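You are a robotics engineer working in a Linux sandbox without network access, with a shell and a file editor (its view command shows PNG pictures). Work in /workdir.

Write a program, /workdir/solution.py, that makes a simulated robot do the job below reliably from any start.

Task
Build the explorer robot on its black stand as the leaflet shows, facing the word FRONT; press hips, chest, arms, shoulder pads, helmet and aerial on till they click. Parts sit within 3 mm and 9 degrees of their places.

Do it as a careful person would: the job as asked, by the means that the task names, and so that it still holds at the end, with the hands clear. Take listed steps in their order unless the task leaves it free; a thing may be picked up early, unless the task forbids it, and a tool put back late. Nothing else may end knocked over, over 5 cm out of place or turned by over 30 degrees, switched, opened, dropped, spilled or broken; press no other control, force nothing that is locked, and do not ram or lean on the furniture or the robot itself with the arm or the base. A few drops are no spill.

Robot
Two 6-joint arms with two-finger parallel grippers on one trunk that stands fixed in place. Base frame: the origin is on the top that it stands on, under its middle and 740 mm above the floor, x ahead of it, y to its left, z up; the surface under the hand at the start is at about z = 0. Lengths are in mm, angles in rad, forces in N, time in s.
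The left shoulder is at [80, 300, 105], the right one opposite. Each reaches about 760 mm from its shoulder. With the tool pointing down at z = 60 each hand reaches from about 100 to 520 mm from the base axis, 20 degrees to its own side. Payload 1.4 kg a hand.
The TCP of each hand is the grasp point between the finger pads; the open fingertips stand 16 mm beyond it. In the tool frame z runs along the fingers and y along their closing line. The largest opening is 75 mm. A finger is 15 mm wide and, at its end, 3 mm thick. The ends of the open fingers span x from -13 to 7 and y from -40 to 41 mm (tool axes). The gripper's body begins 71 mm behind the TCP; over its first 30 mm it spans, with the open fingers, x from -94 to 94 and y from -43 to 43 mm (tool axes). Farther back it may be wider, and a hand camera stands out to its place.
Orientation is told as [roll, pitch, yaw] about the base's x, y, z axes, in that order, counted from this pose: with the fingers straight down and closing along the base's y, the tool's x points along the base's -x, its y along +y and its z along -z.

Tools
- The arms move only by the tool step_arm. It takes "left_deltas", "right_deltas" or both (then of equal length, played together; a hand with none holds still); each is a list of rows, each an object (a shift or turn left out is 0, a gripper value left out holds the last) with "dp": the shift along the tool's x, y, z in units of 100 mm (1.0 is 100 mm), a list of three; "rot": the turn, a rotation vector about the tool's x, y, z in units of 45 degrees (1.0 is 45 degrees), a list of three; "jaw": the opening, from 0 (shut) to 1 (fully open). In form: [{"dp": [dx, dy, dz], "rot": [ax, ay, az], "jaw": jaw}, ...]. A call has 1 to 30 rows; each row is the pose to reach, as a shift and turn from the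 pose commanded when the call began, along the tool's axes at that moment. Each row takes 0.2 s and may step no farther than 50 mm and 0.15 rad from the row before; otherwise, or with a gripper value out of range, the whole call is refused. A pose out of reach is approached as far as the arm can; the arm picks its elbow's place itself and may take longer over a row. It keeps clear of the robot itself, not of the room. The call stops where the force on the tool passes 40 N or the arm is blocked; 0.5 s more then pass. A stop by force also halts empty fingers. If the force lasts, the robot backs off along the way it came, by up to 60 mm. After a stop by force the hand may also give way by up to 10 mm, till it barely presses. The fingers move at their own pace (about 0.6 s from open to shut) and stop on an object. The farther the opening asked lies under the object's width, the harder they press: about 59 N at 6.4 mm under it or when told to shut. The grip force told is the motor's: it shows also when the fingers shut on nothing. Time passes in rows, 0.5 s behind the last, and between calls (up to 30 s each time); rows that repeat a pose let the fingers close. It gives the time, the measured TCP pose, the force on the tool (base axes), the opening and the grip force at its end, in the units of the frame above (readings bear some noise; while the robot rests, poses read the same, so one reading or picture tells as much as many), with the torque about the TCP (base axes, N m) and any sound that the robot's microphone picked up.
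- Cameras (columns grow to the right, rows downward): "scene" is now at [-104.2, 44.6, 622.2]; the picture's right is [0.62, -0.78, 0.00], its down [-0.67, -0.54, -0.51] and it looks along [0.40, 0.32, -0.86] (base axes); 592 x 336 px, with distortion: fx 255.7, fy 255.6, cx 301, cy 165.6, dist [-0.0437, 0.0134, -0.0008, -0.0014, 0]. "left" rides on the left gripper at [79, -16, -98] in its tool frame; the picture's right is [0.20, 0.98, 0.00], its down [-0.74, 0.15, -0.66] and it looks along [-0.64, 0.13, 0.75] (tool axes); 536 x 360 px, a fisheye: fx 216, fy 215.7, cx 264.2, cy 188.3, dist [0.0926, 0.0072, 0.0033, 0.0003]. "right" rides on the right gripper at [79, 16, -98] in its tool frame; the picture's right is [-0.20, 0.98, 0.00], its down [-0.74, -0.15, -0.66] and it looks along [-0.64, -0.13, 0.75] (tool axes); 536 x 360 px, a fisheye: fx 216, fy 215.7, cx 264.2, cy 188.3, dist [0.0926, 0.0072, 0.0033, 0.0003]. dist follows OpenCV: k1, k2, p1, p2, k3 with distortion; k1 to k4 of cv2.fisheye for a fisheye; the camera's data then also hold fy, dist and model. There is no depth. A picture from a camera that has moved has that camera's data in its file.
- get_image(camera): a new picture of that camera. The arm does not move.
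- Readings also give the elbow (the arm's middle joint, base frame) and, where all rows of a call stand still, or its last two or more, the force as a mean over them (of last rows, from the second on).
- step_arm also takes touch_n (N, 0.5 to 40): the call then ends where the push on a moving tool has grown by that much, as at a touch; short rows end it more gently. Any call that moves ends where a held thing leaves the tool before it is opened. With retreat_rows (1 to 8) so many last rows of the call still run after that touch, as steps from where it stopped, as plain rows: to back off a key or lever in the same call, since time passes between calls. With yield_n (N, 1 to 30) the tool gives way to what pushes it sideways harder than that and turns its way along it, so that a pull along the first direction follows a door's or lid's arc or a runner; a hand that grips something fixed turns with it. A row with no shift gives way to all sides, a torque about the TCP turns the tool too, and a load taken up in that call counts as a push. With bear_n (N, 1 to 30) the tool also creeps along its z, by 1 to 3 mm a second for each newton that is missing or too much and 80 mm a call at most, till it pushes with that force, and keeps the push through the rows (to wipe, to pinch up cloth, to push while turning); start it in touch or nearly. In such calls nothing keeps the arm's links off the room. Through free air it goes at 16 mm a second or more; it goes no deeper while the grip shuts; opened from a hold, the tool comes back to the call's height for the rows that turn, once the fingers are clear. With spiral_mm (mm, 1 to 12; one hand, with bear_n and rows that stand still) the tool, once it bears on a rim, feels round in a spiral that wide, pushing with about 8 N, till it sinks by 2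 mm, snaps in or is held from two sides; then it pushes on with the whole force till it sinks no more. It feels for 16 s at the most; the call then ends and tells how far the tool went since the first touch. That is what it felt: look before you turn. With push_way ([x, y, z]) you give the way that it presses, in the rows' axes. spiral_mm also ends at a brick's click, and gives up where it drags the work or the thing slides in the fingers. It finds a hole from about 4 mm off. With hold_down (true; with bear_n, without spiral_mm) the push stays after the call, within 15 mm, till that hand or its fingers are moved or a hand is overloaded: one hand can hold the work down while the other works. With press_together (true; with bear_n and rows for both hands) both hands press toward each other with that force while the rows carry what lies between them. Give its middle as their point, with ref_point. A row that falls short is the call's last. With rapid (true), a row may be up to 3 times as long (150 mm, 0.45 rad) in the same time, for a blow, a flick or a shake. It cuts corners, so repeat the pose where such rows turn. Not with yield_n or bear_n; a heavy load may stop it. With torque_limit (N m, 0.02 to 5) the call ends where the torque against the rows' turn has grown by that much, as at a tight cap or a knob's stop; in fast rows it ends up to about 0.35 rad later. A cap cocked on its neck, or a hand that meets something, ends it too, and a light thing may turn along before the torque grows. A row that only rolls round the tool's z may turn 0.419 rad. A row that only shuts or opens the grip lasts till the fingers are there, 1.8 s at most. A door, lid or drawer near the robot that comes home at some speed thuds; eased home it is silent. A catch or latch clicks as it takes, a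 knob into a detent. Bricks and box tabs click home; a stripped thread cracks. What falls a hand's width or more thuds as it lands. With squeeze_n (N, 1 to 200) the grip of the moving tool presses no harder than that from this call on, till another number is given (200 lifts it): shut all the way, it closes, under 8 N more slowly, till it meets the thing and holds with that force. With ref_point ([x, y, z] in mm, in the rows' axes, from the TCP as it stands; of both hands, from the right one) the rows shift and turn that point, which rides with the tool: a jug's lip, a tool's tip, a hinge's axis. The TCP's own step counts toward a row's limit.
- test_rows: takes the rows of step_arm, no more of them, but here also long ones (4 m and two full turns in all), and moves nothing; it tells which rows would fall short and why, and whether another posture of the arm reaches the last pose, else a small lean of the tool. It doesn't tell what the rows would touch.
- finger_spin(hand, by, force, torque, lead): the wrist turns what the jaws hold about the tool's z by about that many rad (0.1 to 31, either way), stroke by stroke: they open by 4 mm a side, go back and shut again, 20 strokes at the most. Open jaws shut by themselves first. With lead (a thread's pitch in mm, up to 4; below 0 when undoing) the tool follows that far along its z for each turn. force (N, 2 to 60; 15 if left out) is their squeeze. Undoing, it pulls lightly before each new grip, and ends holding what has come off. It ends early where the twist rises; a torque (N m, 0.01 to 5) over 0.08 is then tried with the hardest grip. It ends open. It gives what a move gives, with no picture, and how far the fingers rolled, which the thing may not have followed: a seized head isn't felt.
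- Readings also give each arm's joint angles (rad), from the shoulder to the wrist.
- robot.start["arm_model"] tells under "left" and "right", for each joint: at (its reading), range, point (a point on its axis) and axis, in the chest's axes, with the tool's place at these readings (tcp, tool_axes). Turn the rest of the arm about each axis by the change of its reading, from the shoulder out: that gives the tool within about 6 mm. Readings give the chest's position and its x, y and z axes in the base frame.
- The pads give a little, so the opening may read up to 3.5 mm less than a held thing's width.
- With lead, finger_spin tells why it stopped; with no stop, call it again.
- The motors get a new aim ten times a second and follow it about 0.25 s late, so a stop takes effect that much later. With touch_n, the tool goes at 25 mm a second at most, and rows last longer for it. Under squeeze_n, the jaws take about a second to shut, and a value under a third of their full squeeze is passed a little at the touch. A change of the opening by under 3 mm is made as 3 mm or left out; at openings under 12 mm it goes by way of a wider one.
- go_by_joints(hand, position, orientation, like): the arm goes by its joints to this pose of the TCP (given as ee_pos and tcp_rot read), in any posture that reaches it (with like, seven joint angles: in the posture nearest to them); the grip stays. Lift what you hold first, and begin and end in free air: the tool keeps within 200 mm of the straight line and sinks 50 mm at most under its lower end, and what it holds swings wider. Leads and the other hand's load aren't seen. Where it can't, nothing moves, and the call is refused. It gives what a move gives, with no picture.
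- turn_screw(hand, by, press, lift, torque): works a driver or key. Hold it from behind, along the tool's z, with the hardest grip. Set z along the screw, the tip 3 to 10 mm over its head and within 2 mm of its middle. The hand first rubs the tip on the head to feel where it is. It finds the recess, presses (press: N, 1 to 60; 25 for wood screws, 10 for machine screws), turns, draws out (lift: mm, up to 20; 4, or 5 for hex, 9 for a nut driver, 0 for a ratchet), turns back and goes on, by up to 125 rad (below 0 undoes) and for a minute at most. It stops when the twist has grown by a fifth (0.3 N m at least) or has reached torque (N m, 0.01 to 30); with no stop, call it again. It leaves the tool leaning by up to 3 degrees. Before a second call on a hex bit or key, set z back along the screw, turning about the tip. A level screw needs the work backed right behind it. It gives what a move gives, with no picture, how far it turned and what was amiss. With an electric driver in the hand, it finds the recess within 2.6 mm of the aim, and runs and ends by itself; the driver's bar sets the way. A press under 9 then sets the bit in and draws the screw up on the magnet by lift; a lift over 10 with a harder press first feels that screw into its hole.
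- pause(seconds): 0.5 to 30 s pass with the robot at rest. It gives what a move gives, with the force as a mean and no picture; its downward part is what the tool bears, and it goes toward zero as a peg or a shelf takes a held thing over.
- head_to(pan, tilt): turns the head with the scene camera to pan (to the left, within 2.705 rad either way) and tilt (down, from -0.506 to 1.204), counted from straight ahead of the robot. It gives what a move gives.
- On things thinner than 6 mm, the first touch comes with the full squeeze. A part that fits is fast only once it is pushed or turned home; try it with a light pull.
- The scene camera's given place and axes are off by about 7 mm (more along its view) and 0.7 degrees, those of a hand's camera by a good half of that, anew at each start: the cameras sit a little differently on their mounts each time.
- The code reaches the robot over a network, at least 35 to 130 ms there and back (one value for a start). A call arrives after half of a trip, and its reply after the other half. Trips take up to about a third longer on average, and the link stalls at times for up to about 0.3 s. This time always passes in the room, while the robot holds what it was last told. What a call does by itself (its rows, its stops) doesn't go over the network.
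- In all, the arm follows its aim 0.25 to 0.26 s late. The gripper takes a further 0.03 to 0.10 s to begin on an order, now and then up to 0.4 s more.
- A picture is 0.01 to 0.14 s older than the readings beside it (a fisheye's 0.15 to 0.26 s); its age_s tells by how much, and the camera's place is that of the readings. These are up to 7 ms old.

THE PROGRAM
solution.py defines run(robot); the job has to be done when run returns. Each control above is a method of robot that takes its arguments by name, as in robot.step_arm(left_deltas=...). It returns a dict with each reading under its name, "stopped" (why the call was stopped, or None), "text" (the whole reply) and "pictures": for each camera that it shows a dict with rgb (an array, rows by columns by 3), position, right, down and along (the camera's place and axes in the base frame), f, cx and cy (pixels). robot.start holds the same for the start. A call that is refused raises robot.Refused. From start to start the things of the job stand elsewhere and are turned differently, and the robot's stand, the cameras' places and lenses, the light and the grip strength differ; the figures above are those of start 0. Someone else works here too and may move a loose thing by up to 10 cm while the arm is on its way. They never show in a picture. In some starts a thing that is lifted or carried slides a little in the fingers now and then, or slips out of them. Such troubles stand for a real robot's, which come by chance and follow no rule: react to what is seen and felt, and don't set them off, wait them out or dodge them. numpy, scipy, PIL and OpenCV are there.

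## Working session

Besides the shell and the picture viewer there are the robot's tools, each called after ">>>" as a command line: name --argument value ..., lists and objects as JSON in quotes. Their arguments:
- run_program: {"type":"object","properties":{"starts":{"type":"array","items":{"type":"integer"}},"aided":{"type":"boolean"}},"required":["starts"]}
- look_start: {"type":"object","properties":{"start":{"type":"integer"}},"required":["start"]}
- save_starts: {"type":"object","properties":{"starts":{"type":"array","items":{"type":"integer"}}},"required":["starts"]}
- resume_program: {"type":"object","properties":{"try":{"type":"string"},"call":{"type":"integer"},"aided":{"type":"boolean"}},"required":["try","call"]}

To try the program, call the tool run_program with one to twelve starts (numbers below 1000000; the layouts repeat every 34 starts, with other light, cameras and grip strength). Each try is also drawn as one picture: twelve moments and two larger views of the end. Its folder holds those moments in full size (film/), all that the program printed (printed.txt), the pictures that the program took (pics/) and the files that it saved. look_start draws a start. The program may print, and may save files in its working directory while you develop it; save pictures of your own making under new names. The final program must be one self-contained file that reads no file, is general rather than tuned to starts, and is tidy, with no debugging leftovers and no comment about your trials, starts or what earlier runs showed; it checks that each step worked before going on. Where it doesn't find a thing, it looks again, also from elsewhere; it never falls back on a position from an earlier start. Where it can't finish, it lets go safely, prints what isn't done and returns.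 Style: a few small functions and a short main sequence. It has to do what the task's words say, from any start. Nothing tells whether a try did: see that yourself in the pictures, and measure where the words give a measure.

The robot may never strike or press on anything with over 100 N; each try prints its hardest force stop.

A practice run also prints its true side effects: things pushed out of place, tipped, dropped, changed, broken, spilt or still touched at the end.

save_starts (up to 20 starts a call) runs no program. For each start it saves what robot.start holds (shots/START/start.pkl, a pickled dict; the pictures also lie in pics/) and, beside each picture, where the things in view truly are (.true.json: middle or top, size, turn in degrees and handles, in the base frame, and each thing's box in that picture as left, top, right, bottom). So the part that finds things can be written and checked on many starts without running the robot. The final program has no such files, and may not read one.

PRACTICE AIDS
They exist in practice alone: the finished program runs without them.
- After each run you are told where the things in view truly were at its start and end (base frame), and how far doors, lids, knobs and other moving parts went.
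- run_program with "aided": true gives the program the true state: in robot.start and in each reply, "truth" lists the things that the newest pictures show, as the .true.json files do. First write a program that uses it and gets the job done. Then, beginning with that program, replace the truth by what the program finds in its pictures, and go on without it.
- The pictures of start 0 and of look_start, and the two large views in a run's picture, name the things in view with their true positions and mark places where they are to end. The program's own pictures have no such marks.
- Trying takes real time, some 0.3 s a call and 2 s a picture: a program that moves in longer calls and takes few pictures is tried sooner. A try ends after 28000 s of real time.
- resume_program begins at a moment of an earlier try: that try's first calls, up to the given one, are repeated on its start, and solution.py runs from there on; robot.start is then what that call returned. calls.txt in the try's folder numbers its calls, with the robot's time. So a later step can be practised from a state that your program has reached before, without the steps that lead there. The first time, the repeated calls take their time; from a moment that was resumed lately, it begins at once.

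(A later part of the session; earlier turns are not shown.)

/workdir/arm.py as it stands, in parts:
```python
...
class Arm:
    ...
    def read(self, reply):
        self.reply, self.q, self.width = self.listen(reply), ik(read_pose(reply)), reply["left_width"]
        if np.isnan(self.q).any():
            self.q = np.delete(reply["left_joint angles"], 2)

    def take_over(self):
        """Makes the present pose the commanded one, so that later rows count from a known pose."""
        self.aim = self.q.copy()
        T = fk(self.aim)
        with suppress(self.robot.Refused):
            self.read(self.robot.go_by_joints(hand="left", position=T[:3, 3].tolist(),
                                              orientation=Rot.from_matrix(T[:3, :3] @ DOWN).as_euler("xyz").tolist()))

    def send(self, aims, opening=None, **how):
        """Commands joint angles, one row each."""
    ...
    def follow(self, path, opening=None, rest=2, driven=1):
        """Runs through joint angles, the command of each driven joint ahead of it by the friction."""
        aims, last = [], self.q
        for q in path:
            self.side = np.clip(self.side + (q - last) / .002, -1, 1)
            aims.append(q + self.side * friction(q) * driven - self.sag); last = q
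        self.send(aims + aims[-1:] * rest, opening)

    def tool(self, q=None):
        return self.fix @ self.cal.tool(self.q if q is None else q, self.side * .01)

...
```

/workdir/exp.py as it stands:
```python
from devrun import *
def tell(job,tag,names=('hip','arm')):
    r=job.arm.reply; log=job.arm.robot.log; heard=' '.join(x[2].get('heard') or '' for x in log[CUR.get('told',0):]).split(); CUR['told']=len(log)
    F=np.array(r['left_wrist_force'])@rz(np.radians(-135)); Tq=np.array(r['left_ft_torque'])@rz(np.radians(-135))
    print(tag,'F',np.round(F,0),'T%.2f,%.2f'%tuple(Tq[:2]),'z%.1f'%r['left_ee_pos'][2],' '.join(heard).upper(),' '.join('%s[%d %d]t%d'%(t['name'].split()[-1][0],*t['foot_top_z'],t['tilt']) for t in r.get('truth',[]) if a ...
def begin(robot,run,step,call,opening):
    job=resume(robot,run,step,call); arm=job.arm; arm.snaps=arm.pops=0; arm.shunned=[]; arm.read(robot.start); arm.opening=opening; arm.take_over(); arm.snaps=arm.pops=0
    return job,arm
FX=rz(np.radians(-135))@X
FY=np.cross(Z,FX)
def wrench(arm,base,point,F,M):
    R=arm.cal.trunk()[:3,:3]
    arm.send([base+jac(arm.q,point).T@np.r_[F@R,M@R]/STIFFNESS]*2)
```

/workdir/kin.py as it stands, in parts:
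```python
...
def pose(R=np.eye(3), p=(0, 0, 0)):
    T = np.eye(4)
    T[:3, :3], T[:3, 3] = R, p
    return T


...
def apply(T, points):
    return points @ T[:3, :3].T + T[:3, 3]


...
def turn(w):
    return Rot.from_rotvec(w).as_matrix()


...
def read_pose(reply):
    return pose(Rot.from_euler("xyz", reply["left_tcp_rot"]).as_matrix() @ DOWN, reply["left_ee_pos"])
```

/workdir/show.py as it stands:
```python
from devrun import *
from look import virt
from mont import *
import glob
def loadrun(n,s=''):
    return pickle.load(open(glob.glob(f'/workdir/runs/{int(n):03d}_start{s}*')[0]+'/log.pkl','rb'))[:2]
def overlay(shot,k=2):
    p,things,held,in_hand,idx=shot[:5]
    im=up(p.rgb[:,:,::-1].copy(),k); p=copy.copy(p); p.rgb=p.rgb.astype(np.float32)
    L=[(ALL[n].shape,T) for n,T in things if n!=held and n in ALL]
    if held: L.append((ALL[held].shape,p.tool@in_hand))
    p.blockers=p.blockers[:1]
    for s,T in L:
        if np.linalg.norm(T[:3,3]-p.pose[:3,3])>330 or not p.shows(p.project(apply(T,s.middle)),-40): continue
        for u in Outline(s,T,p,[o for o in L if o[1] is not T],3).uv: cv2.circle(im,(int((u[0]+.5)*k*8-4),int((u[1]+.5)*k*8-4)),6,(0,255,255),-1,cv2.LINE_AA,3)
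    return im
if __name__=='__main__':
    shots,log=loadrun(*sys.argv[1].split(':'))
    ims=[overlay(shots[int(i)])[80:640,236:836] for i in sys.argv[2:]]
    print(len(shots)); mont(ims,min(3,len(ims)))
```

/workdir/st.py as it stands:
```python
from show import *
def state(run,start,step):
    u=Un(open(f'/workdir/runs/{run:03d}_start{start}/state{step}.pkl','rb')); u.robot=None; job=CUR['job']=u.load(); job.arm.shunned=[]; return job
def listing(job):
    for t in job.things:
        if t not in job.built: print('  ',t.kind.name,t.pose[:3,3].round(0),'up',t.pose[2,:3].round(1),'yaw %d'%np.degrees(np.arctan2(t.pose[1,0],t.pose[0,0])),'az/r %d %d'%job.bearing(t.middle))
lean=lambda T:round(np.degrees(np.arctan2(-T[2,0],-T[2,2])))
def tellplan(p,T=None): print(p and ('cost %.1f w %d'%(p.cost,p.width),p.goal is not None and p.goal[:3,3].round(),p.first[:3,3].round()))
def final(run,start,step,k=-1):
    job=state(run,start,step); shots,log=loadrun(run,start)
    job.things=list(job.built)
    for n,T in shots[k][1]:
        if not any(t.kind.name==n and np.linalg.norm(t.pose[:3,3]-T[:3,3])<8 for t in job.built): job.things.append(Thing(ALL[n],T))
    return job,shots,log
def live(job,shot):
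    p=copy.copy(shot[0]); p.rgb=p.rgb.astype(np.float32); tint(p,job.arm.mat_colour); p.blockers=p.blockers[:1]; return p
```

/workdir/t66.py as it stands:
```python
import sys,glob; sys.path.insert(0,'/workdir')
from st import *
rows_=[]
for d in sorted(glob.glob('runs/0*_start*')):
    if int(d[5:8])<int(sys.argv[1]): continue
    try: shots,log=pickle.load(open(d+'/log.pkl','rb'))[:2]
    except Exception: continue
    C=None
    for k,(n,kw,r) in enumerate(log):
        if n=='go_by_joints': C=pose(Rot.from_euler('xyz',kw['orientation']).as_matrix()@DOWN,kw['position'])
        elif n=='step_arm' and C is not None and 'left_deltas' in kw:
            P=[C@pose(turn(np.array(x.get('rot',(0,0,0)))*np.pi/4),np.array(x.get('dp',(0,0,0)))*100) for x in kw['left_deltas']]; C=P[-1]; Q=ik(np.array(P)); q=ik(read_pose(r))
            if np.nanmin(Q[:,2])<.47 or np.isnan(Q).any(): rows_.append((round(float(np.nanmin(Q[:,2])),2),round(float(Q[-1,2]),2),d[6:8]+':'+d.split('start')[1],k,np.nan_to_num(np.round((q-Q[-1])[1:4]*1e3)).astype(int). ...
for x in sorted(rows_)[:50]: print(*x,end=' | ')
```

>>> run_program --starts '[0,9,10,11,12]' --aided true

```text
start 0: the program ran to its end; ended at 98 s after 45 calls; force stops 0; side effects: none; picture: runs/048_start0/film.png
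truly, at the start (base frame, mm): purple boot middle [432.0, 398.0, 8.0], turned -150.0 degrees; white shin middle [371.0, 360.0, 22.0], turned -132.0 degrees; grey thigh middle [486.0, 357.0, 18.0], turned 178.0 degrees; purple boot middle [256.0, 282.0, 8.0], turned -158.0 degrees; white shin middle [322.0, 179.0, 22.0], turned -136.0 degrees; grey thigh middle [411.0, 103.0, 18.0], turned -113.0 degrees; black waist middle [532.0, 445.0, 8.0], turned -150.0 degrees; blue air tank middle [335.0, 97.0, 23.0], turned -137.0 degrees; blue air tank middle [266.0, 46.0, 23.0], turned -163.0 degrees; grey backpack middle [200.0, 112.0, 11.0], turned -136.0 degrees; flag middle [236.0, -78.0, 47.0], turned -135.0 degrees; yellow lantern middle [202.0, -21.0, 33.0], turned -135.0 degrees; white hip block middle [426.0, 515.0, 25.0], turned -114.0 degrees; purple chest middle [637.0, 381.0, 29.0], turned -147.0 degrees; white arm middle [512.0, 569.0, 38.0], turned -129.0 degrees; white arm middle [96.0, 132.0, 38.0], turned -163.0 degrees
truly, at the end (base frame, mm): purple boot middle [432.0, 398.0, 8.0], turned -150.0 degrees; white shin middle [371.0, 360.0, 22.0], turned -132.0 degrees; grey thigh middle [486.0, 357.0, 18.0], turned 178.0 degrees; purple boot middle [256.0, 282.0, 8.0], turned -158.0 degrees; white shin middle [322.0, 179.0, 22.0], turned -136.0 degrees; grey thigh middle [411.0, 103.0, 18.0], turned -113.0 degrees; black waist middle [532.0, 445.0, 8.0], turned -150.0 degrees; blue air tank middle [335.0, 97.0, 23.0], turned -137.0 degrees; blue air tank middle [266.0, 46.0, 23.0], turned -163.0 degrees; grey backpack middle [200.0, 112.0, 11.0], turned -136.0 degrees; flag middle [236.0, -78.0, 47.0], turned -135.0 degrees; yellow lantern middle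 [202.0, -21.0, 33.0], turned -135.0 degrees; white hip block middle [426.0, 515.0, 25.0], turned -114.0 degrees; purple chest middle [637.0, 381.0, 29.0], turned -147.0 degrees; white arm middle [512.0, 569.0, 38.0], turned -129.0 degrees; white arm middle [96.0, 132.0, 38.0], turned -163.0 degrees

start 9: the program ran to its end; ended at 26 s after 26 calls; force stops 0; side effects: none; picture: runs/048_start9/film.png
truly, at the start (base frame, mm): purple boot middle [328.0, 375.0, 8.0], turned -150.0 degrees; white shin middle [533.0, 204.0, 22.0], turned -144.0 degrees; grey thigh middle [478.0, 352.0, 18.0], turned -120.0 degrees; purple boot middle [313.0, 193.0, 8.0], turned -114.0 degrees; white shin middle [281.0, 286.0, 22.0], turned -155.0 degrees; grey thigh middle [380.0, 89.0, 18.0], turned -129.0 degrees; black waist middle [529.0, 475.0, 8.0], turned -165.0 degrees; blue air tank middle [290.0, 91.0, 23.0], turned -111.0 degrees; blue air tank middle [298.0, 47.0, 23.0], turned -165.0 degrees; grey backpack middle [259.0, 132.0, 11.0], turned -162.0 degrees; flag middle [236.0, -78.0, 47.0], turned -135.0 degrees; yellow lantern middle [202.0, -21.0, 33.0], turned -135.0 degrees; white hip block middle [376.0, 460.0, 25.0], turned -171.0 degrees; purple chest middle [645.0, 343.0, 29.0], turned -149.0 degrees; white arm middle [448.0, 500.0, 38.0], turned -133.0 degrees; white arm middle [122.0, 101.0, 38.0], turned -157.0 degrees
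truly, at the end (base frame, mm): purple boot middle [328.0, 375.0, 8.0], turned -150.0 degrees; white shin middle [533.0, 204.0, 22.0], turned -144.0 degrees; grey thigh middle [478.0, 352.0, 18.0], turned -120.0 degrees; purple boot middle [313.0, 193.0, 8.0], turned -114.0 degrees; white shin middle [281.0, 286.0, 22.0], turned -155.0 degrees; grey thigh middle [380.0, 89.0, 18.0], turned -129.0 degrees; black waist middle [529.0, 475.0, 8.0], turned -165.0 degrees; blue air tank middle [290.0, 91.0, 23.0], turned -111.0 degrees; blue air tank middle [298.0, 47.0, 23.0], turned -165.0 degrees; grey backpack middle [259.0, 132.0, 11.0], turned -162.0 degrees; flag middle [236.0, -78.0, 47.0], turned -135.0 degrees; yellow lantern middle [202.0, -21.0, 33.0], turned -135.0 degrees; white hip block middle [376.0, 460.0, 25.0], turned -171.0 degrees; purple chest middle [645.0, 343.0, 29.0], turned -149.0 degrees; white arm middle [448.0, 500.0, 38.0], turned -133.0 degrees; white arm middle [122.0, 101.0, 38.0], turned -157.0 degrees

start 10: the program ran to its end; ended at 98 s after 45 calls; force stops 0; side effects: none; picture: runs/048_start10/film.png
truly, at the start (base frame, mm): purple boot middle [463.0, 385.0, 8.0], turned -104.0 degrees; white shin middle [558.0, 214.0, 22.0], turned -97.0 degrees; grey thigh middle [545.0, 279.0, 18.0], turned -134.0 degrees; purple boot middle [226.0, 237.0, 8.0], turned -130.0 degrees; white shin middle [361.0, 167.0, 22.0], turned -129.0 degrees; grey thigh middle [408.0, 135.0, 18.0], turned -137.0 degrees; black waist middle [519.0, 322.0, 8.0], turned -152.0 degrees; blue air tank middle [387.0, 39.0, 23.0], turned -118.0 degrees; blue air tank middle [323.0, 84.0, 23.0], turned -155.0 degrees; grey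 backpack middle [248.0, 100.0, 11.0], turned -148.0 degrees; flag middle [236.0, -78.0, 47.0], turned -135.0 degrees; yellow lantern middle [202.0, -21.0, 33.0], turned -135.0 degrees; white hip block middle [377.0, 434.0, 25.0], turned -153.0 degrees; purple chest middle [632.0, 370.0, 29.0], turned -119.0 degrees; white arm middle [613.0, 484.0, 38.0], turned -145.0 degrees; white arm middle [102.0, 107.0, 38.0], turned -140.0 degrees
truly, at the end (base frame, mm): purple boot middle [463.0, 385.0, 8.0], turned -104.0 degrees; white shin middle [558.0, 214.0, 22.0], turned -97.0 degrees; grey thigh middle [545.0, 279.0, 18.0], turned -134.0 degrees; purple boot middle [226.0, 237.0, 8.0], turned -130.0 degrees; white shin middle [361.0, 167.0, 22.0], turned -129.0 degrees; grey thigh middle [408.0, 135.0, 18.0], turned -137.0 degrees; black waist middle [519.0, 322.0, 8.0], turned -152.0 degrees; blue air tank middle [387.0, 39.0, 23.0], turned -118.0 degrees; blue air tank middle [323.0, 84.0, 23.0], turned -155.0 degrees; grey backpack middle [248.0, 100.0, 11.0], turned -148.0 degrees; flag middle [236.0, -78.0, 47.0], turned -135.0 degrees; yellow lantern middle [202.0, -21.0, 33.0], turned -135.0 degrees; white hip block middle [377.0, 434.0, 25.0], turned -153.0 degrees; purple chest middle [632.0, 370.0, 29.0], turned -119.0 degrees; white arm middle [609.0, 479.0, 38.0], turned -133.0 degrees; white arm middle [102.0, 107.0, 38.0], turned -140.0 degrees

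start 11: the program ran to its end; ended at 99 s after 43 calls; force stops 0; side effects: none; picture: runs/048_start11/film.png
truly, at the start (base frame, mm): purple boot middle [497.0, 439.0, 8.0], turned -153.0 degrees; white shin middle [394.0, 355.0, 22.0], turned -138.0 degrees; grey thigh middle [546.0, 275.0, 18.0], turned -130.0 degrees; purple boot middle [259.0, 311.0, 8.0], turned -138.0 degrees; white shin middle [344.0, 148.0, 22.0], turned -154.0 degrees; grey thigh middle [302.0, 111.0, 18.0], turned -103.0 degrees; black waist middle [480.0, 375.0, 8.0], turned -148.0 degrees; blue air tank middle [257.0, 79.0, 23.0], turned -102.0 degrees; blue air tank middle [365.0, 60.0, 23.0], turned -115.0 degrees; grey backpack middle [241.0, 147.0, 11.0], turned -125.0 degrees; flag middle [236.0, -78.0, 47.0], turned -135.0 degrees; yellow lantern middle [202.0, -21.0, 33.0], turned -135.0 degrees; white hip block middle [546.0, 501.0, 25.0], turned -154.0 degrees; purple chest middle [705.0, 256.0, 29.0], turned -171.0 degrees; white arm middle [647.0, 372.0, 38.0], turned -165.0 degrees; white arm middle [112.0, 66.0, 38.0], turned -125.0 degrees
truly, at the end (base frame, mm): purple boot middle [497.0, 439.0, 8.0], turned -153.0 degrees; white shin middle [394.0, 355.0, 22.0], turned -138.0 degrees; grey thigh middle [546.0, 275.0, 18.0], turned -130.0 degrees; purple boot middle [259.0, 311.0, 8.0], turned -138.0 degrees; white shin middle [344.0, 148.0, 22.0], turned -154.0 degrees; grey thigh middle [302.0, 111.0, 18.0], turned -103.0 degrees; black waist middle [480.0, 375.0, 8.0], turned -148.0 degrees; blue air tank middle [257.0, 79.0, 23.0], turned -102.0 degrees; blue air tank middle [365.0, 60.0, 23.0], turned -115.0 degrees; grey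 backpack middle [241.0, 147.0, 11.0], turned -125.0 degrees; flag middle [236.0, -78.0, 47.0], turned -135.0 degrees; yellow lantern middle [202.0, -21.0, 33.0], turned -135.0 degrees; white hip block middle [546.0, 501.0, 25.0], turned -154.0 degrees; purple chest middle [705.0, 256.0, 29.0], turned -171.0 degrees; white arm middle [647.0, 372.0, 38.0], turned -165.0 degrees; white arm middle [112.0, 66.0, 38.0], turned -125.0 degrees

start 12: the program ran to its end; ended at 337 s after 145 calls; force stops 0; side effects: none; picture: runs/048_start12/film.png
truly, at the start (base frame, mm): purple boot middle [295.0, 413.0, 8.0], turned -121.0 degrees; white shin middle [506.0, 337.0, 22.0], turned -103.0 degrees; grey thigh middle [571.0, 258.0, 18.0], turned -163.0 degrees; purple boot middle [280.0, 203.0, 8.0], turned -103.0 degrees; white shin middle [311.0, 270.0, 22.0], turned -121.0 degrees; grey thigh middle [331.0, 118.0, 18.0], turned -148.0 degrees; black waist middle [464.0, 412.0, 8.0], turned -168.0 degrees; blue air tank middle [351.0, 59.0, 23.0], turned -161.0 degrees; blue air tank middle [271.0, 17.0, 23.0], turned -115.0 degrees; grey backpack middle [249.0, 123.0, 11.0], turned -126.0 degrees; flag middle [236.0, -78.0, 47.0], turned -135.0 degrees; yellow lantern middle [202.0, -21.0, 33.0], turned -135.0 degrees; white hip block middle [410.0, 530.0, 25.0], turned -121.0 degrees; purple chest middle [680.0, 358.0, 29.0], turned -144.0 degrees; white arm middle [607.0, 548.0, 38.0], turned -112.0 degrees; white arm middle [147.0, 100.0, 38.0], turned -124.0 degrees
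truly, at the end (base frame, mm): purple boot middle [295.0, 413.0, 8.0], turned -121.0 degrees; white shin middle [506.0, 337.0, 22.0], turned -103.0 degrees; grey thigh middle [571.0, 258.0, 18.0], turned -163.0 degrees; purple boot middle [280.0, 203.0, 8.0], turned -103.0 degrees; white shin middle [311.0, 270.0, 22.0], turned -121.0 degrees; grey thigh middle [331.0, 118.0, 18.0], turned -148.0 degrees; black waist middle [464.0, 412.0, 8.0], turned -168.0 degrees; blue air tank middle [351.0, 59.0, 23.0], turned -161.0 degrees; blue air tank middle [271.0, 17.0, 23.0], turned -115.0 degrees; grey backpack middle [249.0, 123.0, 11.0], turned -126.0 degrees; flag middle [236.0, -78.0, 47.0], turned -135.0 degrees; yellow lantern middle [202.0, -21.0, 33.0], turned -135.0 degrees; white hip block middle [410.0, 530.0, 25.0], turned -121.0 degrees; purple chest middle [680.0, 358.0, 29.0], turned -144.0 degrees; white arm middle [607.0, 548.0, 38.0], turned -112.0 degrees; white arm middle [147.0, 100.0, 38.0], turned -124.0 degrees
```

```bash
cd /workdir; for s in 0 9 10 11 12; do echo == $s; sed 's/  */ /g' runs/048_start$s/printed.txt | cut -c1-250; done
```

```text
== 0
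h r724 9.5 tilt 0.6 z 27 w 21/38.0 by 126 miss [-1. 1. 1.] -> r602 up 1.0
aerial r700 blocked 
== 9
helmet r743 blocked aerial r707 blocked 
== 10
h r647 8.7 tilt -0.4 z 17 w 26/8.6 by 56 miss [ 2. -0. 4.] -> r593 up 1.0
aerial r733 blocked 
== 11
h r618 1.8 tilt 0.0 z 11 w 37/37.4 by 84 miss [-0. -2. -0.] -> r544 up 1.0
aerial r742 blocked 
== 12
h r697stopped in row 3 (left hand): the arm was blocked (hand on something outside); the commanded pose is now the measured one
-> r698 up 1.0
h r698stopped in row 3 (left hand): the arm was blocked (hand on something outside); the commanded pose is now the measured one
-> r697 up 1.0
h r697 2.6 tilt 0.1 z 23 w 32/38.2 by 98 miss [-2. 1. -6.] -> r611 up 0.0
h r611 1.0 tilt 0.0 z 14 w 37/38.2 by 126 miss [ 0. -1. 0.] -> r541 up 1.0
aerial r696 blocked 
```

```bash
cd /workdir; cat > t72.py <<'E'
from st import *
run,start=map(int,sys.argv[1].split(':')); shots,log=loadrun(run,start); a,b=map(int,sys.argv[2:4])
sh={s[4]:(i,s) for i,s in enumerate(shots)}
for k,(n,kw,r) in enumerate(log):
    if a<=k<b:
        if n=='get_image':
            i,s=sh.get(k+1,(None,None)); print(k,'pic',i,s and (s[0].tool[:3,3].round(),lean(s[0].tool),np.round(getattr(s[0],'info',()))),[(t['name'][-6:],np.round(t['centre']).astype(int).tolist(),t['yaw'],t.get('tilt')) for t in r.get('truth',[]) if any(w in t['name'] for w in sys.argv[4:])]); continue
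        T=read_pose(r); print(k,n,len(kw.get('left_deltas',[])),'tip',apply(T,FINGERTIP).round(0),'cam z %.0f'%apply(T,WRIST.points)[:,2].min(),'q3 %.2f'%ik(T)[2],'w',r['left_width'],r['left_gripper_force'],'F',r['left_wrist_force'],(r['stopped'] or '')[:40],r.get('heard') or '')
E
python3 t72.py 48:12 26 42 helmet;  python3 t72.py 48:12 108 145 helmet
```

```text
26 step_arm 28 tip [677. 396. 135.] cam z 141 q3 0.59 w 75.0 0.1 F [-2.2, -1.0, -1.2]  
27 pic 0 (array([652., 385., 128.]), 42, array([ 14., 252.])) []
28 step_arm 7 tip [634. 504. 162.] cam z 167 q3 0.67 w 75.0 0.0 F [3.1, 1.6, 0.9]  
29 pic 1 (array([611., 490., 155.]), 43, array([  5., 305.])) []
30 step_arm 12 tip [725. 490.  66.] cam z 35 q3 0.91 w 52.0 0.0 F [0.1, 0.4, 0.5]  
31 pic 2 (array([701., 479.,  55.]), 55, array([ 12., 344.])) []
32 step_arm 9 tip [767. 502.  99.] cam z 49 q3 0.43 w 52.0 0.0 F [-2.5, -0.7, 6.8]  
33 step_arm 3 tip [763. 500.  71.] cam z 29 q3 0.48 w 52.0 0.2 F [-9.6, -1.9, 12.6]  
34 step_arm 3 tip [753. 497.  32.] cam z 3 q3 0.51 w 52.0 0.1 F [-8.9, -1.6, 12.3]  
35 step_arm 3 tip [746. 496.  17.] cam z -5 q3 0.56 w 52.0 0.1 F [-2.1, -1.1, 1.8] stopped in row 3 (left hand): the arm wa 
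36 go_by_joints 0 tip [740. 495. -11.] cam z -24 q3 0.55 w 52.0 0.1 F [3.7, 1.5, -0.7]  
37 step_arm 2 tip [755. 499.  36.] cam z 5 q3 0.50 w 64.0 0.2 F [-0.8, 0.0, 4.8]  
38 step_arm 9 tip [724. 490.  53.] cam z 24 q3 0.94 w 64.0 0.1 F [4.2, 1.0, -1.4]  
39 step_arm 30 tip [415. 274. 225.] cam z 233 q3 1.75 w 75.0 0.1 F [0.9, -0.1, 1.1]  
40 step_arm 9 tip [319. 258. 207.] cam z 224 q3 1.96 w 75.0 0.1 F [0.5, 0.0, 0.7]  
41 pic 3 (array([298., 253., 206.]), 38, array([  4., 338.])) []
108 pic 33 (array([337., 144., 196.]), 15, array([  2., 439.])) [('helmet', [747, 492, 19], -123.0, 0)]
109 step_arm 30 tip [651. 391. 139.] cam z 147 q3 0.88 w 75.0 0.1 F [-2.5, 0.0, -1.9]  
110 step_arm 4 tip [661. 420. 132.] cam z 137 q3 0.83 w 75.0 0.1 F [-3.1, -1.1, -1.0]  
111 pic 34 (array([639., 408., 127.]), 43, array([  2., 559.])) []
112 step_arm 6 tip [630. 526. 154.] cam z 159 q3 0.68 w 75.0 0.1 F [-3.9, -0.9, -0.9]  
113 pic 35 (array([607., 511., 149.]), 43, array([  9., 401.])) []
114 step_arm 11 tip [723. 490.  59.] cam z 31 q3 0.92 w 52.0 0.0 F [-1.1, 0.3, 0.9]  
115 pic 36 (array([700., 478.,  49.]), 55, array([  5., 806.])) []
116 step_arm 9 tip [769. 502. 100.] cam z 49 q3 0.38 w 52.0 0.0 F [-1.0, -0.2, 7.3]  
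117 step_arm 3 tip [755. 497.  38.] cam z 8 q3 0.48 w 52.0 0.1 F [0.1, 0.5, 4.1]  
118 step_arm 3 tip [752. 498.  32.] cam z 3 q3 0.54 w 52.0 0.1 F [-13.5, -3.3, 9.9]  
119 step_arm 3 tip [753. 497.  31.] cam z 3 q3 0.52 w 52.0 0.1 F [-11.9, -2.2, 14.0]  
120 step_arm 11 tip [755. 498.  38.] cam z 7 q3 0.49 w 38.2 6.3 F [3.0, -0.1, 3.7]  
121 step_arm 15 tip [661. 471.  38.] cam z 10 q3 1.48 w 38.2 5.9 F [2.7, 0.3, 0.0]  
122 step_arm 3 tip [662. 470.  36.] cam z 7 q3 1.50 w 38.2 6.3 F [2.9, 0.4, -0.9]  
123 step_arm 2 tip [661. 471.  35.] cam z 6 q3 1.50 w 52.2 0.1 F [-0.5, -0.4, -0.2]  
124 step_arm 8 tip [629. 461.  53.] cam z 26 q3 1.66 w 52.2 0.0 F [2.0, 0.6, 0.2]  
125 step_arm 17 tip [555. 354.  85.] cam z 141 q3 1.07 w 75.0 0.1 F [-2.7, -0.3, -0.5]  
126 pic 37 (array([536., 346.,  91.]), 21, array([  1., 767.])) []
127 step_arm 9 tip [535. 497.  60.] cam z 122 q3 0.92 w 75.0 0.2 F [-2.3, -0.9, -0.6]  
128 pic 38 (array([516., 480.,  67.]), 18, array([  3., 777.])) []
129 step_arm 8 tip [589. 334.  89.] cam z 135 q3 0.98 w 75.0 0.1 F [2.9, -0.7, 0.6]  
130 pic 39 (array([568., 324.,  90.]), 25, array([ 19., 691.])) []
131 step_arm 16 tip [558. 507. 124.] cam z 132 q3 1.40 w 75.0 0.0 F [1.8, 1.6, 0.6]  
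132 pic 40 (array([537., 489., 119.]), 42, array([  4., 608.])) []
133 step_arm 16 tip [644. 465.  48.] cam z 38 q3 1.40 w 57.0 0.1 F [0.4, -0.3, -0.2]  
134 pic 41 (array([623., 449.,  41.]), 49, array([  5., 717.])) []
135 step_arm 9 tip [675. 479.  31.] cam z 18 q3 1.22 w 57.0 0.1 F [-2.7, -1.6, -0.1]  
136 step_arm 10 tip [676. 479.  33.] cam z 19 q3 1.22 w 38.2 6.0 F [-0.4, -0.1, 0.0]  
137 step_arm 18 tip [559. 429.  32.] cam z 20 q3 1.95 w 38.2 6.2 F [1.3, 0.6, -0.7]  
138 step_arm 3 tip [560. 429.  31.] cam z 18 q3 1.96 w 38.2 6.6 F [1.7, 0.1, 0.6]  
139 step_arm 2 tip [559. 429.  31.] cam z 17 q3 1.96 w 57.3 0.1 F [-0.2, -0.1, -0.3]  
140 step_arm 8 tip [531. 416.  54.] cam z 42 q3 2.05 w 57.3 0.0 F [1.4, 1.1, -0.7]  
141 step_arm 16 tip [470. 363. 128.] cam z 177 q3 1.52 w 75.0 0.1 F [-1.6, -0.2, -0.9]  
142 pic 42 (array([450., 353., 133.]), 24, array([  2., 669.])) []
143 step_arm 11 tip [517. 442.  68.] cam z 79 q3 1.85 w 75.0 0.1 F [-0.7, -0.4, 0.5]  
144 pic 43 (array([496., 426.,  66.]), 41, array([  3., 755.])) []
```

```bash
cd /workdir; cat > t73.py <<'E'
from st import *
run,start=map(int,sys.argv[1].split(':')); shots,log=loadrun(run,start); a,b=map(int,sys.argv[2:4]); C=None
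np.set_printoptions(precision=3)
for k,(n,kw,r) in enumerate(log):
    if n=='go_by_joints': C=pose(Rot.from_euler('xyz',kw['orientation']).as_matrix()@DOWN,kw['position'])
    elif n=='step_arm' and C is not None:
        P=[C@pose(turn(np.array(x.get('rot',(0,0,0)))*np.pi/4),np.array(x.get('dp',(0,0,0)))*100) for x in kw['left_deltas']]; C=P[-1]
        if a<=k<b:
            for T in P[-int(sys.argv[4]):]: print('   ',ik(T),apply(T,FINGERTIP).round())
            print(k,np.delete(r['left_joint angles'],2),apply(read_pose(r),FINGERTIP).round(),'t',r['t'],r['text'][:0]); 
            if len(sys.argv)>5: print(r['text'])
E
python3 t73.py 48:12 30 31 1; python3 t73.py 48:12 32 33 9 1; python3 t73.py 48:12 33 36 1;  python3 t73.py 48:12 116 120 1
```

```text
    [-0.258  1.013  0.92   0.17   1.602 -0.174] [725. 489.  47.]
30 [-0.264  0.986  0.908  0.192  1.592 -0.161] [725. 490.  66.] t 72.6 
    [-0.259  1.045  0.84   0.225  1.601 -0.171] [729. 491.  50.]
    [-0.258  1.077  0.793  0.24   1.602 -0.172] [733. 492.  47.]
    [-0.258  1.112  0.741  0.257  1.603 -0.173] [738. 493.  43.]
    [-0.257  1.149  0.683  0.277  1.604 -0.174] [742. 493.  39.]
    [-0.256  1.19   0.616  0.302  1.605 -0.175] [747. 494.  36.]
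    [-0.256  1.239  0.535  0.334  1.606 -0.176] [751. 495.  32.]
    [-0.255  1.301  0.425  0.381  1.606 -0.177] [755. 496.  29.]
    [-0.255  1.301  0.425  0.381  1.606 -0.177] [755. 496.  29.]
    [-0.255  1.301  0.425  0.381  1.606 -0.177] [755. 496.  29.]
32 [-0.26   1.222  0.424  0.319  1.602 -0.171] [767. 502.  99.] t 75.2 
t: 75.2
left_ee_pos: [754.4, 497.7, 105.2]
left_tcp_rot: [0.415, -1.14, -0.159]
left_wrist_force: [-2.5, -0.7, 6.8]
left_mean force: [-2.66, -0.76, 4.97]
left_ft_torque: [-0.28, 1.04, -0.01]
left_width: 52.0
left_gripper_force: 0.0
left_joint angles: [-0.26, 1.222, 0.0, 0.424, 0.319, 1.602, -0.171]
left_elbow: [318.8, 369.2, 195.1]
right_ee_pos: [298.3, -239.8, 127.1]
right_tcp_rot: [0.011, 0.008, 0.016]
right_wrist_force: [-0.1, 0.3, -0.2]
right_mean force: [-0.24, 0.19, 0.19]
right_ft_torque: [0.03, 0.0, 0.03]
right_width: 75.0
right_gripper_force: 0.0
right_joint angles: [0.206, 0.068, 0.0, 1.749, 1.332, 1.56, 0.19]
right_elbow: [96.9, -291.9, 367.8]
left joints allow a turn about the tool's z of: [1.745, -2.269]
chest position: [-0.1, 0.1, 105.0]
chest axes: [[1.0, 0.0, 0.0001], [0.0, 1.0, 0.0001], [-0.0001, -0.0001, 1.0]]
head pan, tilt: [0.597, 0.93]
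    [-0.253  1.331  0.453  0.411  1.592 -0.161] [744. 488. -10.]
33 [-0.26   1.227  0.482  0.305  1.6   -0.171] [763. 500.  71.] t 76.3 
    [-0.252  1.361  0.423  0.441  1.588 -0.158] [741. 486. -23.]
34 [-0.26   1.257  0.506  0.337  1.6   -0.171] [753. 497.  32.] t 77.5 
    [-0.251  1.377  0.393  0.471  1.586 -0.154] [739. 484. -27.]
35 [-0.26   1.243  0.565  0.326  1.6   -0.176] [746. 496.  17.] t 79.1 
    [-0.255  1.307  0.411  0.388  1.608 -0.178] [755. 496.  29.]
116 [-0.26   1.243  0.38   0.333  1.602 -0.169] [769. 502. 100.] t 268.3 
    [-0.254  1.337  0.441  0.418  1.594 -0.178] [744. 490. -11.]
117 [-0.257  1.262  0.482  0.346  1.604 -0.178] [755. 497.  38.] t 269.5 
    [-0.26   1.354  0.411  0.444  1.59  -0.162] [741. 493. -14.]
118 [-0.26   1.241  0.541  0.316  1.604 -0.178] [752. 498.  32.] t 270.6 
    [-0.256  1.384  0.381  0.474  1.585 -0.153] [738. 487. -27.]
119 [-0.257  1.25   0.524  0.325  1.604 -0.176] [753. 497.  31.] t 271.8 
```

```bash
cd /workdir; sed -n 30,38p runs/048_start12/calls.txt | cut -c1-200; cat > solution.py <<'E'
import sys; sys.path.insert(0,'/workdir')
from exp import *
def run(robot):
    def show(tag,r): print(tag,r['t'],np.delete(r['left_joint angles'],2).tolist(),apply(read_pose(r),FINGERTIP).round(),r['left_wrist_force'],r['left_ft_torque'])
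    show('start',robot.start)
    for k in range(3): show('pause',robot.pause(seconds=1))
    r=robot.get_image(camera='left'); robot.get_image(camera='scene')
    print([(t['name'],t['centre']) for t in r['truth']])
    for k in range(3): show('still',robot.step_arm(left_deltas=[{}]*3))
    print(' '*3000)
E
python3 -c "
from st import *
shots,log=loadrun(48,12)
for n,T in shots[2][1]:
    if T[0,3]>480: print(n,T[:3,3].round())
"
```

```text
30 64.3 s get_image
31 72.6 s step_arm
32 72.7 s get_image
33 75.2 s step_arm
34 76.3 s step_arm
35 77.5 s step_arm
36 79.1 s step_arm
37 79.8 s go_by_joints
38 80.8 s step_arm
leaflet [568.  52.  -0.]
shin [494. 330.   0.]
thigh [559. 252.   0.]
aerial [760. 263.   0.]
right arm [607. 525.   0.]
chest [660. 363.   0.]
helmet [732. 488.  -0.]
```

>>> resume_program --try "048_start12" --call 33 --aided true

```text
start 12: the program ran to its end; ended at 83 s after 8 calls; force stops 0; side effects: none; picture: runs/049_start12/film.png
truly, at the start (base frame, mm): purple boot middle [295.0, 413.0, 8.0], turned -121.0 degrees; white shin middle [506.0, 337.0, 22.0], turned -103.0 degrees; grey thigh middle [571.0, 258.0, 18.0], turned -163.0 degrees; purple boot middle [280.0, 203.0, 8.0], turned -103.0 degrees; white shin middle [311.0, 270.0, 22.0], turned -121.0 degrees; grey thigh middle [331.0, 118.0, 18.0], turned -148.0 degrees; black waist middle [464.0, 412.0, 8.0], turned -168.0 degrees; blue air tank middle [351.0, 59.0, 23.0], turned -161.0 degrees; blue air tank middle [271.0, 17.0, 23.0], turned -115.0 degrees; grey backpack middle [249.0, 123.0, 11.0], turned -126.0 degrees; flag middle [236.0, -78.0, 47.0], turned -135.0 degrees; yellow lantern middle [202.0, -21.0, 33.0], turned -135.0 degrees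; white hip block middle [410.0, 530.0, 25.0], turned -121.0 degrees; purple chest middle [680.0, 358.0, 29.0], turned -144.0 degrees; white arm middle [607.0, 548.0, 38.0], turned -112.0 degrees; white arm middle [147.0, 100.0, 38.0], turned -124.0 degrees
truly, at the end (base frame, mm): white shin middle [506.0, 337.0, 22.0], turned -103.0 degrees; grey thigh middle [571.0, 258.0, 18.0], turned -163.0 degrees; purple boot middle [280.0, 203.0, 8.0], turned -103.0 degrees; white shin middle [311.0, 270.0, 22.0], turned -121.0 degrees; grey thigh middle [331.0, 118.0, 18.0], turned -148.0 degrees; blue air tank middle [351.0, 59.0, 23.0], turned -161.0 degrees; blue air tank middle [271.0, 17.0, 23.0], turned -115.0 degrees; grey backpack middle [249.0, 123.0, 11.0], turned -126.0 degrees; flag middle [236.0, -78.0, 47.0], turned -135.0 degrees; yellow lantern middle [202.0, -21.0, 33.0], turned -135.0 degrees; white hip block middle [410.0, 530.0, 25.0], turned -121.0 degrees; purple chest middle [680.0, 358.0, 29.0], turned -144.0 degrees; white arm middle [607.0, 548.0, 38.0], turned -112.0 degrees; white arm middle [147.0, 100.0, 38.0], turned -124.0 degrees; orange shoulder pad middle [258.0, 311.0, 8.0], turned -134.0 degrees; orange shoulder pad middle [192.0, 271.0, 8.0], turned -155.0 degrees
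```

```bash
cd /workdir; sed 's/  */ /g' runs/049_start12/printed.txt | cut -c1-650; ls runs/049_start12/pics runs/049_start12/film
```

```text
start 75.2 [-0.26, 1.222, 0.424, 0.319, 1.602, -0.171] [767. 502. 99.] [-2.0, -1.1, 6.6] [-0.26, 1.04, 0.06]
pause 76.7 [-0.26, 1.241, 0.522, 0.326, 1.602, -0.173] [754. 498. 38.] [-11.1, -2.4, 2.1] [-0.2, 0.62, 0.01]
pause 78.3 [-0.26, 1.241, 0.529, 0.326, 1.602, -0.173] [752. 498. 35.] [-12.0, -2.2, 3.3] [-0.18, 0.74, 0.0]
pause 79.8 [-0.26, 1.241, 0.529, 0.326, 1.602, -0.173] [752. 498. 35.] [-12.3, -3.9, 4.2] [-0.23, 0.91, 0.02]
[('white shin', [506.0, 337.0, 22.0]), ('grey thigh', [571.0, 258.0, 18.0]), ('purple boot', [280.0, 203.0, 8.0]), ('white shin', [311.0, 270.0, 22.0]), ('grey thigh', [331.0, 118.0, 18.0]), ('black waist', [464.0, 412.0, 8.0]), ('blue air tank', [351.0, 59.0, 23.0]), ('blue air tank', [271.0, 17.0, 23.0]), ('grey backpack', [249.0, 123.0, 11.0]), ('flag', [236.0, -78.0, 47.0]), ('yellow lantern', [202.0, -21.0, 33.0]), ('purple chest', [680.0, 358.0, 29.0]), ('white arm', [607.0, 548.0, 38.0]), ('white arm', [147.0, 100.0, 38.0]), ('orange shoulder pad', [258.0, 311.0, 8.0]), ('orange shoulder pad', [192.0, 271.0, 8.0])]
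still 81.1 [-0.26, 1.241, 0.529, 0.326, 1.604, -0.173] [752. 498. 35.] [-11.2, -3.6, 5.2] [-0.27, 1.01, 0.02]
still 82.3 [-0.258, 1.241, 0.529, 0.326, 1.604, -0.175] [752. 498. 35.] [-11.0, -4.0, 4.7] [-0.26, 1.06, 0.0]
still 83.4 [-0.258, 1.241, 0.529, 0.326, 1.604, -0.175] [752. 497. 35.] [-10.7, -3.2, 5.8] [-0.28, 1.1, 0.02]
 
runs/049_start12/film:
00_0s.png
01_5s.png
02_11s.png
03_11s.png
04_17s.png
05_23s.png
06_62s.png
07_73s.png
08_78s.png
09_78s.png
10_80s.png
11_83s.png

runs/049_start12/pics:
045_left.json
045_left.png
046_scene.json
046_scene.png
```

View /workdir/runs/049_start12/film.png

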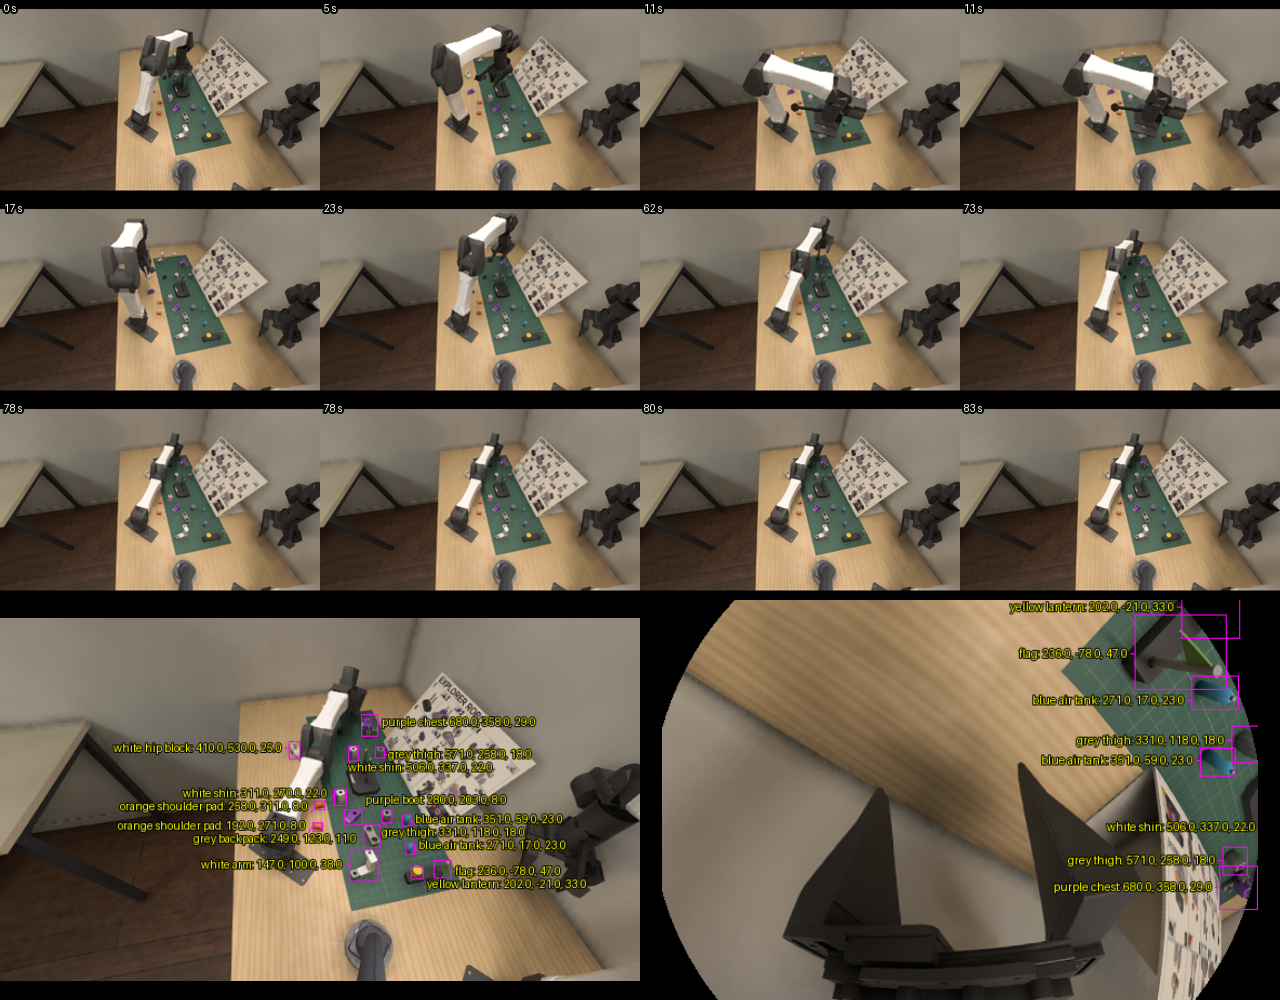

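```bash
cd /workdir; sed -n 1,60p calib.py; python3 -c "
from st import *
np.set_printoptions(precision=3)
for s in (0,5,9,10,11,12): print(s,state(40,s,6).arm.cal.x[:6])
"; python3 t66.py 40
```

```text
from cam import *

class Calibration:
    """Where an arm's tool and camera truly are, learnt from the mat's grid.

    Unknowns, six of each: joint offsets, joint play, give under gravity, place of the trunk, camera mount."""
    SPREAD = np.array([.035] * 6 + [.003, .001, .001, .002, .001, .001] + [1e-5, .006, .004, .006, .008, 1e-5]
                      + [60, 60, 3, .005, .008, .15] + [4] * 3 + [.005] * 3)

    def __init__(self, mount):
        self.mount0 = mount
        self.x = np.zeros(30); self.x[[13, 15, 16, 22]] = .006, .005, .01, -.017; self.cov = np.diag(self.SPREAD ** 2)
        self.prior = np.diag(self.SPREAD ** -2.0); self.pull = self.prior @ self.x
        self.seen = []

    def terms(self, q, push):
        load = weight_lever(q) / [1, 300, 300, 100, 100, 100]
        return np.hstack([np.eye(6), np.diag(np.tanh(push / .004)), np.diag(load)])

    def trunk(self):
        return shifted(np.eye(4), self.x[18:24])

    def mount(self):
        return shifted(self.mount0, self.x[24:])

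    def tool(self, q, push=np.zeros(6)):
        return self.trunk() @ fk(q + self.terms(q, push) @ self.x[:18])

    def joints(self, T, push=np.zeros(6)):
        q = ik(inv(self.trunk()) @ T)
        return q - self.terms(q, push) @ self.x[:18]

    def camera(self, q, B):
        T, points, axes = chain(q + B @ self.x[:18])
        C = T @ self.mount()
        J = np.zeros((6, 30))
        J[:, :18] = np.vstack([np.cross(axes, C[:3, 3] - points).T, axes.T]) @ B
        J[:, 18:24] = np.eye(6); J[:3, 21:24] = np.cross(np.eye(3), C[:3, 3]).T
        J[:3, 24:27] = J[3:, 27:] = T[:3, :3]
        return self.trunk() @ C, J

    def pin_mount(self, mount):
        """Takes in where the camera sees the point between the fingers."""
        A = np.zeros((3, 30)); A[:, 24:27] = np.eye(3); A[:, 27:] = np.cross(self.mount0[:3, 3], np.eye(3)).T
        self.prior += A.T @ A / .15 ** 2; self.pull += A.T @ A[:, 24:] @ difference(mount, self.mount0) / .15 ** 2
        self.solve()

    def learn(self, q, push, C, cov):
        self.seen = self.seen[-79:] + [(q, self.terms(q, push), C, np.linalg.inv(cov + NOISE))]
        self.solve()

    def solve(self):
        for _ in range(2):
            H, g = self.prior.copy(), self.pull - self.prior @ self.x
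            for q, B, C, W in self.seen:
                model, J = self.camera(q, B)
                e = difference(C, model)
                W = W / (1 + e @ W @ e / 25)
                H += J.T @ W @ J; g += J.T @ W @ e
            self.cov = np.linalg.inv(H); self.x = self.x + self.cov @ g
0 [ 0.003  0.001  0.013  0.034 -0.023  0.051]
5 [ 0.007 -0.006 -0.013 -0.075  0.026  0.041]
9 [-0.003  0.009  0.     0.033 -0.03  -0.034]
10 [-0.    -0.005  0.004  0.001  0.041 -0.033]
11 [-0.002  0.004  0.007 -0.01   0.021 -0.039]
12 [-0.001  0.003  0.002  0.07  -0.015 -0.011]
0.25 0.25 40:5 728 [-30, 83, -20]  | 0.26 1.21 40:9 716 [-15, -11, 18]  | 0.27 0.27 40:11 240 [-6, 83, -14]  | 0.27 1.18 40:11 238 [720, -916, -339] R | 0.28 0.46 40:12 482 [-12, 16, 0]  | 0.29 0.29 40:10 229 [-67, 100, -57]  | 0.29 0.29 40:5 727 [-26, 76, -19]  | 0.31 0.31 40:10 225 [15, 10, -18]  | 0.33 0.49 40:12 515 [-36, 21, -7]  | 0.34 0.83 40:0 258 [-22, 1, 9]  | 0.35 0.35 40:0 256 [-50, 72, -38]  | 0.35 0.35 40:11 166 [-22, 3, -7]  | 0.35 0.35 40:11 167 [-8, 21, -16]  | 0.35 0.35 40:12 178 [-42, 92, -46]  | 0.35 0.35 40:12 402 [12, 121, 5] S | 0.35 0.35 40:9 214 [-13, -6, -10]  | 0.36 0.43 40:5 213 [26, -1, -1]  | 0.36 0.89 40:10 227 [-28, 6, 7]  | 0.36 1.31 40:5 214 [8, 11, -16]  | 0.37 0.37 40:0 294 [-53, 77, -46]  | 0.37 0.37 48:0 34 [24, 17, -34]  | 0.38 0.38 48:0 33 [-52, 42, -61]  | 0.38 0.38 48:12 119 [-133, 141, -149]  | 0.38 1.31 40:12 360 [23, -7, -13]  | 0.39 0.39 40:10 230 [-2, -5, -2]  | 0.39 0.39 40:11 162 [-23, 13, -13]  | 0.39 0.39 40:12 828 [-1, 29, -76]  | 0.39 0.39 40:5 212 [24, -57, 7]  | 0.39 0.39 48:0 32 [-63, 29, -98]  | 0.39 0.39 48:12 35 [-133, 171, -142] S | 0.39 0.68 40:12 557 [-27, -8, 16]  | 0.39 0.99 40:0 168 [33, -6, 12]  | 0.39 1.32 40:5 177 [21, -9, -7]  | 0.4 0.4 40:12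 401 [-53, -45, -66]  | 0.4 0.4 40:9 212 [-30, 12, -28]  | 0.4 0.4 48:12 74 [-80, 7, -77]  | 0.4 0.4 48:12 76 [-145, 147, -159] S | 0.41 0.41 40:5 210 [60, -25, 49] S | 0.41 0.41 40:9 213 [31, -51, 37]  | 0.41 0.41 48:0 35 [24, 1, 9]  | 0.41 0.41 48:0 36 [-12, 15, -8]  | 0.41 0.41 48:12 116 [-65, -29, -57]  | 0.41 0.41 48:12 118 [-112, 128, -127]  | 0.42 0.42 40:0 166 [-29, 20, -17]  | 0.42 0.42 40:11 237 [-43, 63, -24]  | 0.42 0.42 40:12 481 [-20, 1, -12]  | 0.42 0.42 40:12 523 [13, 46, -5] S | 0.42 0.42 40:12 877 [-19, 32, -6]  | 0.42 0.42 40:5 348 [2, -11, -4]  | 0.42 0.42 40:5 726 [20, -29, 25]  | 
```

```bash
cd /workdir; cat > solution.py <<'E'
import sys; sys.path.insert(0,'/workdir')
from exp import *
np.set_printoptions(precision=3)
def run(robot):
    arm=Arm.__new__(Arm); arm.robot=robot; arm.snaps=arm.pops=0; arm.read(robot.start); arm.opening=52; arm.side=np.zeros(6); arm.sag=np.array([0, 0, .005, -.002, 0, 0])
    q0=np.array([-0.264,0.95,0.908,0.192,1.592,-0.161]); arm.take_over(); arm.follow(np.linspace(arm.q,q0,8))
    tip=lambda q:apply(fk(q),FINGERTIP)
    for q3,n in ((.44,7),(.44,20),(.5,7),(.5,16),(.56,7),(.56,14),(.62,7),(.38,20)):
        q=np.array([-.258,1.245-(q3-.445)*.49,q3,.365-(q3-.445)*.51,1.597,-.168])
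        try:
            arm.follow(np.linspace(q0,q,n+1)[1:]); print(q3,n,'end',(tip(arm.q)-tip(q)).round(),(arm.q-q)[1:4],end=' ')
            for k in range(2): arm.send([arm.aim]*3); print((tip(arm.q)-tip(q)).round(),(arm.q-q)[1:4],end=' ')
            print(arm.reply['left_wrist_force'])
            arm.follow(np.linspace(q,q0,12)[1:]); print('   back',(tip(arm.q)-tip(q0)).round())
        except Trouble as t: print(t); arm.follow(np.linspace(arm.q,q0,8))
    print(' '*3000)
E
```

```text
(no output)
```

>>> resume_program --try "048_start12" --call 32 --aided true

```text
start 12: the program ran to its end; ended at 148 s after 34 calls; force stops 0; side effects: none; picture: runs/050_start12/film.png
truly, at the start (base frame, mm): purple boot middle [295.0, 413.0, 8.0], turned -121.0 degrees; white shin middle [506.0, 337.0, 22.0], turned -103.0 degrees; grey thigh middle [571.0, 258.0, 18.0], turned -163.0 degrees; purple boot middle [280.0, 203.0, 8.0], turned -103.0 degrees; white shin middle [311.0, 270.0, 22.0], turned -121.0 degrees; grey thigh middle [331.0, 118.0, 18.0], turned -148.0 degrees; black waist middle [464.0, 412.0, 8.0], turned -168.0 degrees; blue air tank middle [351.0, 59.0, 23.0], turned -161.0 degrees; blue air tank middle [271.0, 17.0, 23.0], turned -115.0 degrees; grey backpack middle [249.0, 123.0, 11.0], turned -126.0 degrees; flag middle [236.0, -78.0, 47.0], turned -135.0 degrees; yellow lantern middle [202.0, -21.0, 33.0], turned -135.0 degrees; white hip block middle [410.0, 530.0, 25.0], turned -121.0 degrees; purple chest middle [680.0, 358.0, 29.0], turned -144.0 degrees; white arm middle [607.0, 548.0, 38.0], turned -112.0 degrees; white arm middle [147.0, 100.0, 38.0], turned -124.0 degrees
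truly, at the end (base frame, mm): white shin middle [506.0, 337.0, 22.0], turned -103.0 degrees; grey thigh middle [571.0, 258.0, 18.0], turned -163.0 degrees; purple boot middle [280.0, 203.0, 8.0], turned -103.0 degrees; white shin middle [311.0, 270.0, 22.0], turned -121.0 degrees; grey thigh middle [331.0, 118.0, 18.0], turned -148.0 degrees; black waist middle [464.0, 412.0, 8.0], turned -168.0 degrees; blue air tank middle [351.0, 59.0, 23.0], turned -161.0 degrees; blue air tank middle [271.0, 17.0, 23.0], turned -115.0 degrees; grey backpack middle [249.0, 123.0, 11.0], turned -126.0 degrees; flag middle [236.0, -78.0, 47.0], turned -135.0 degrees; yellow lantern middle [202.0, -21.0, 33.0], turned -135.0 degrees; purple chest middle [680.0, 358.0, 29.0], turned -144.0 degrees; white arm middle [607.0, 548.0, 38.0], turned -112.0 degrees; white arm middle [147.0, 100.0, 38.0], turned -124.0 degrees; orange shoulder pad middle [258.0, 311.0, 8.0], turned -134.0 degrees; orange shoulder pad middle [192.0, 271.0, 8.0], turned -155.0 degrees
```

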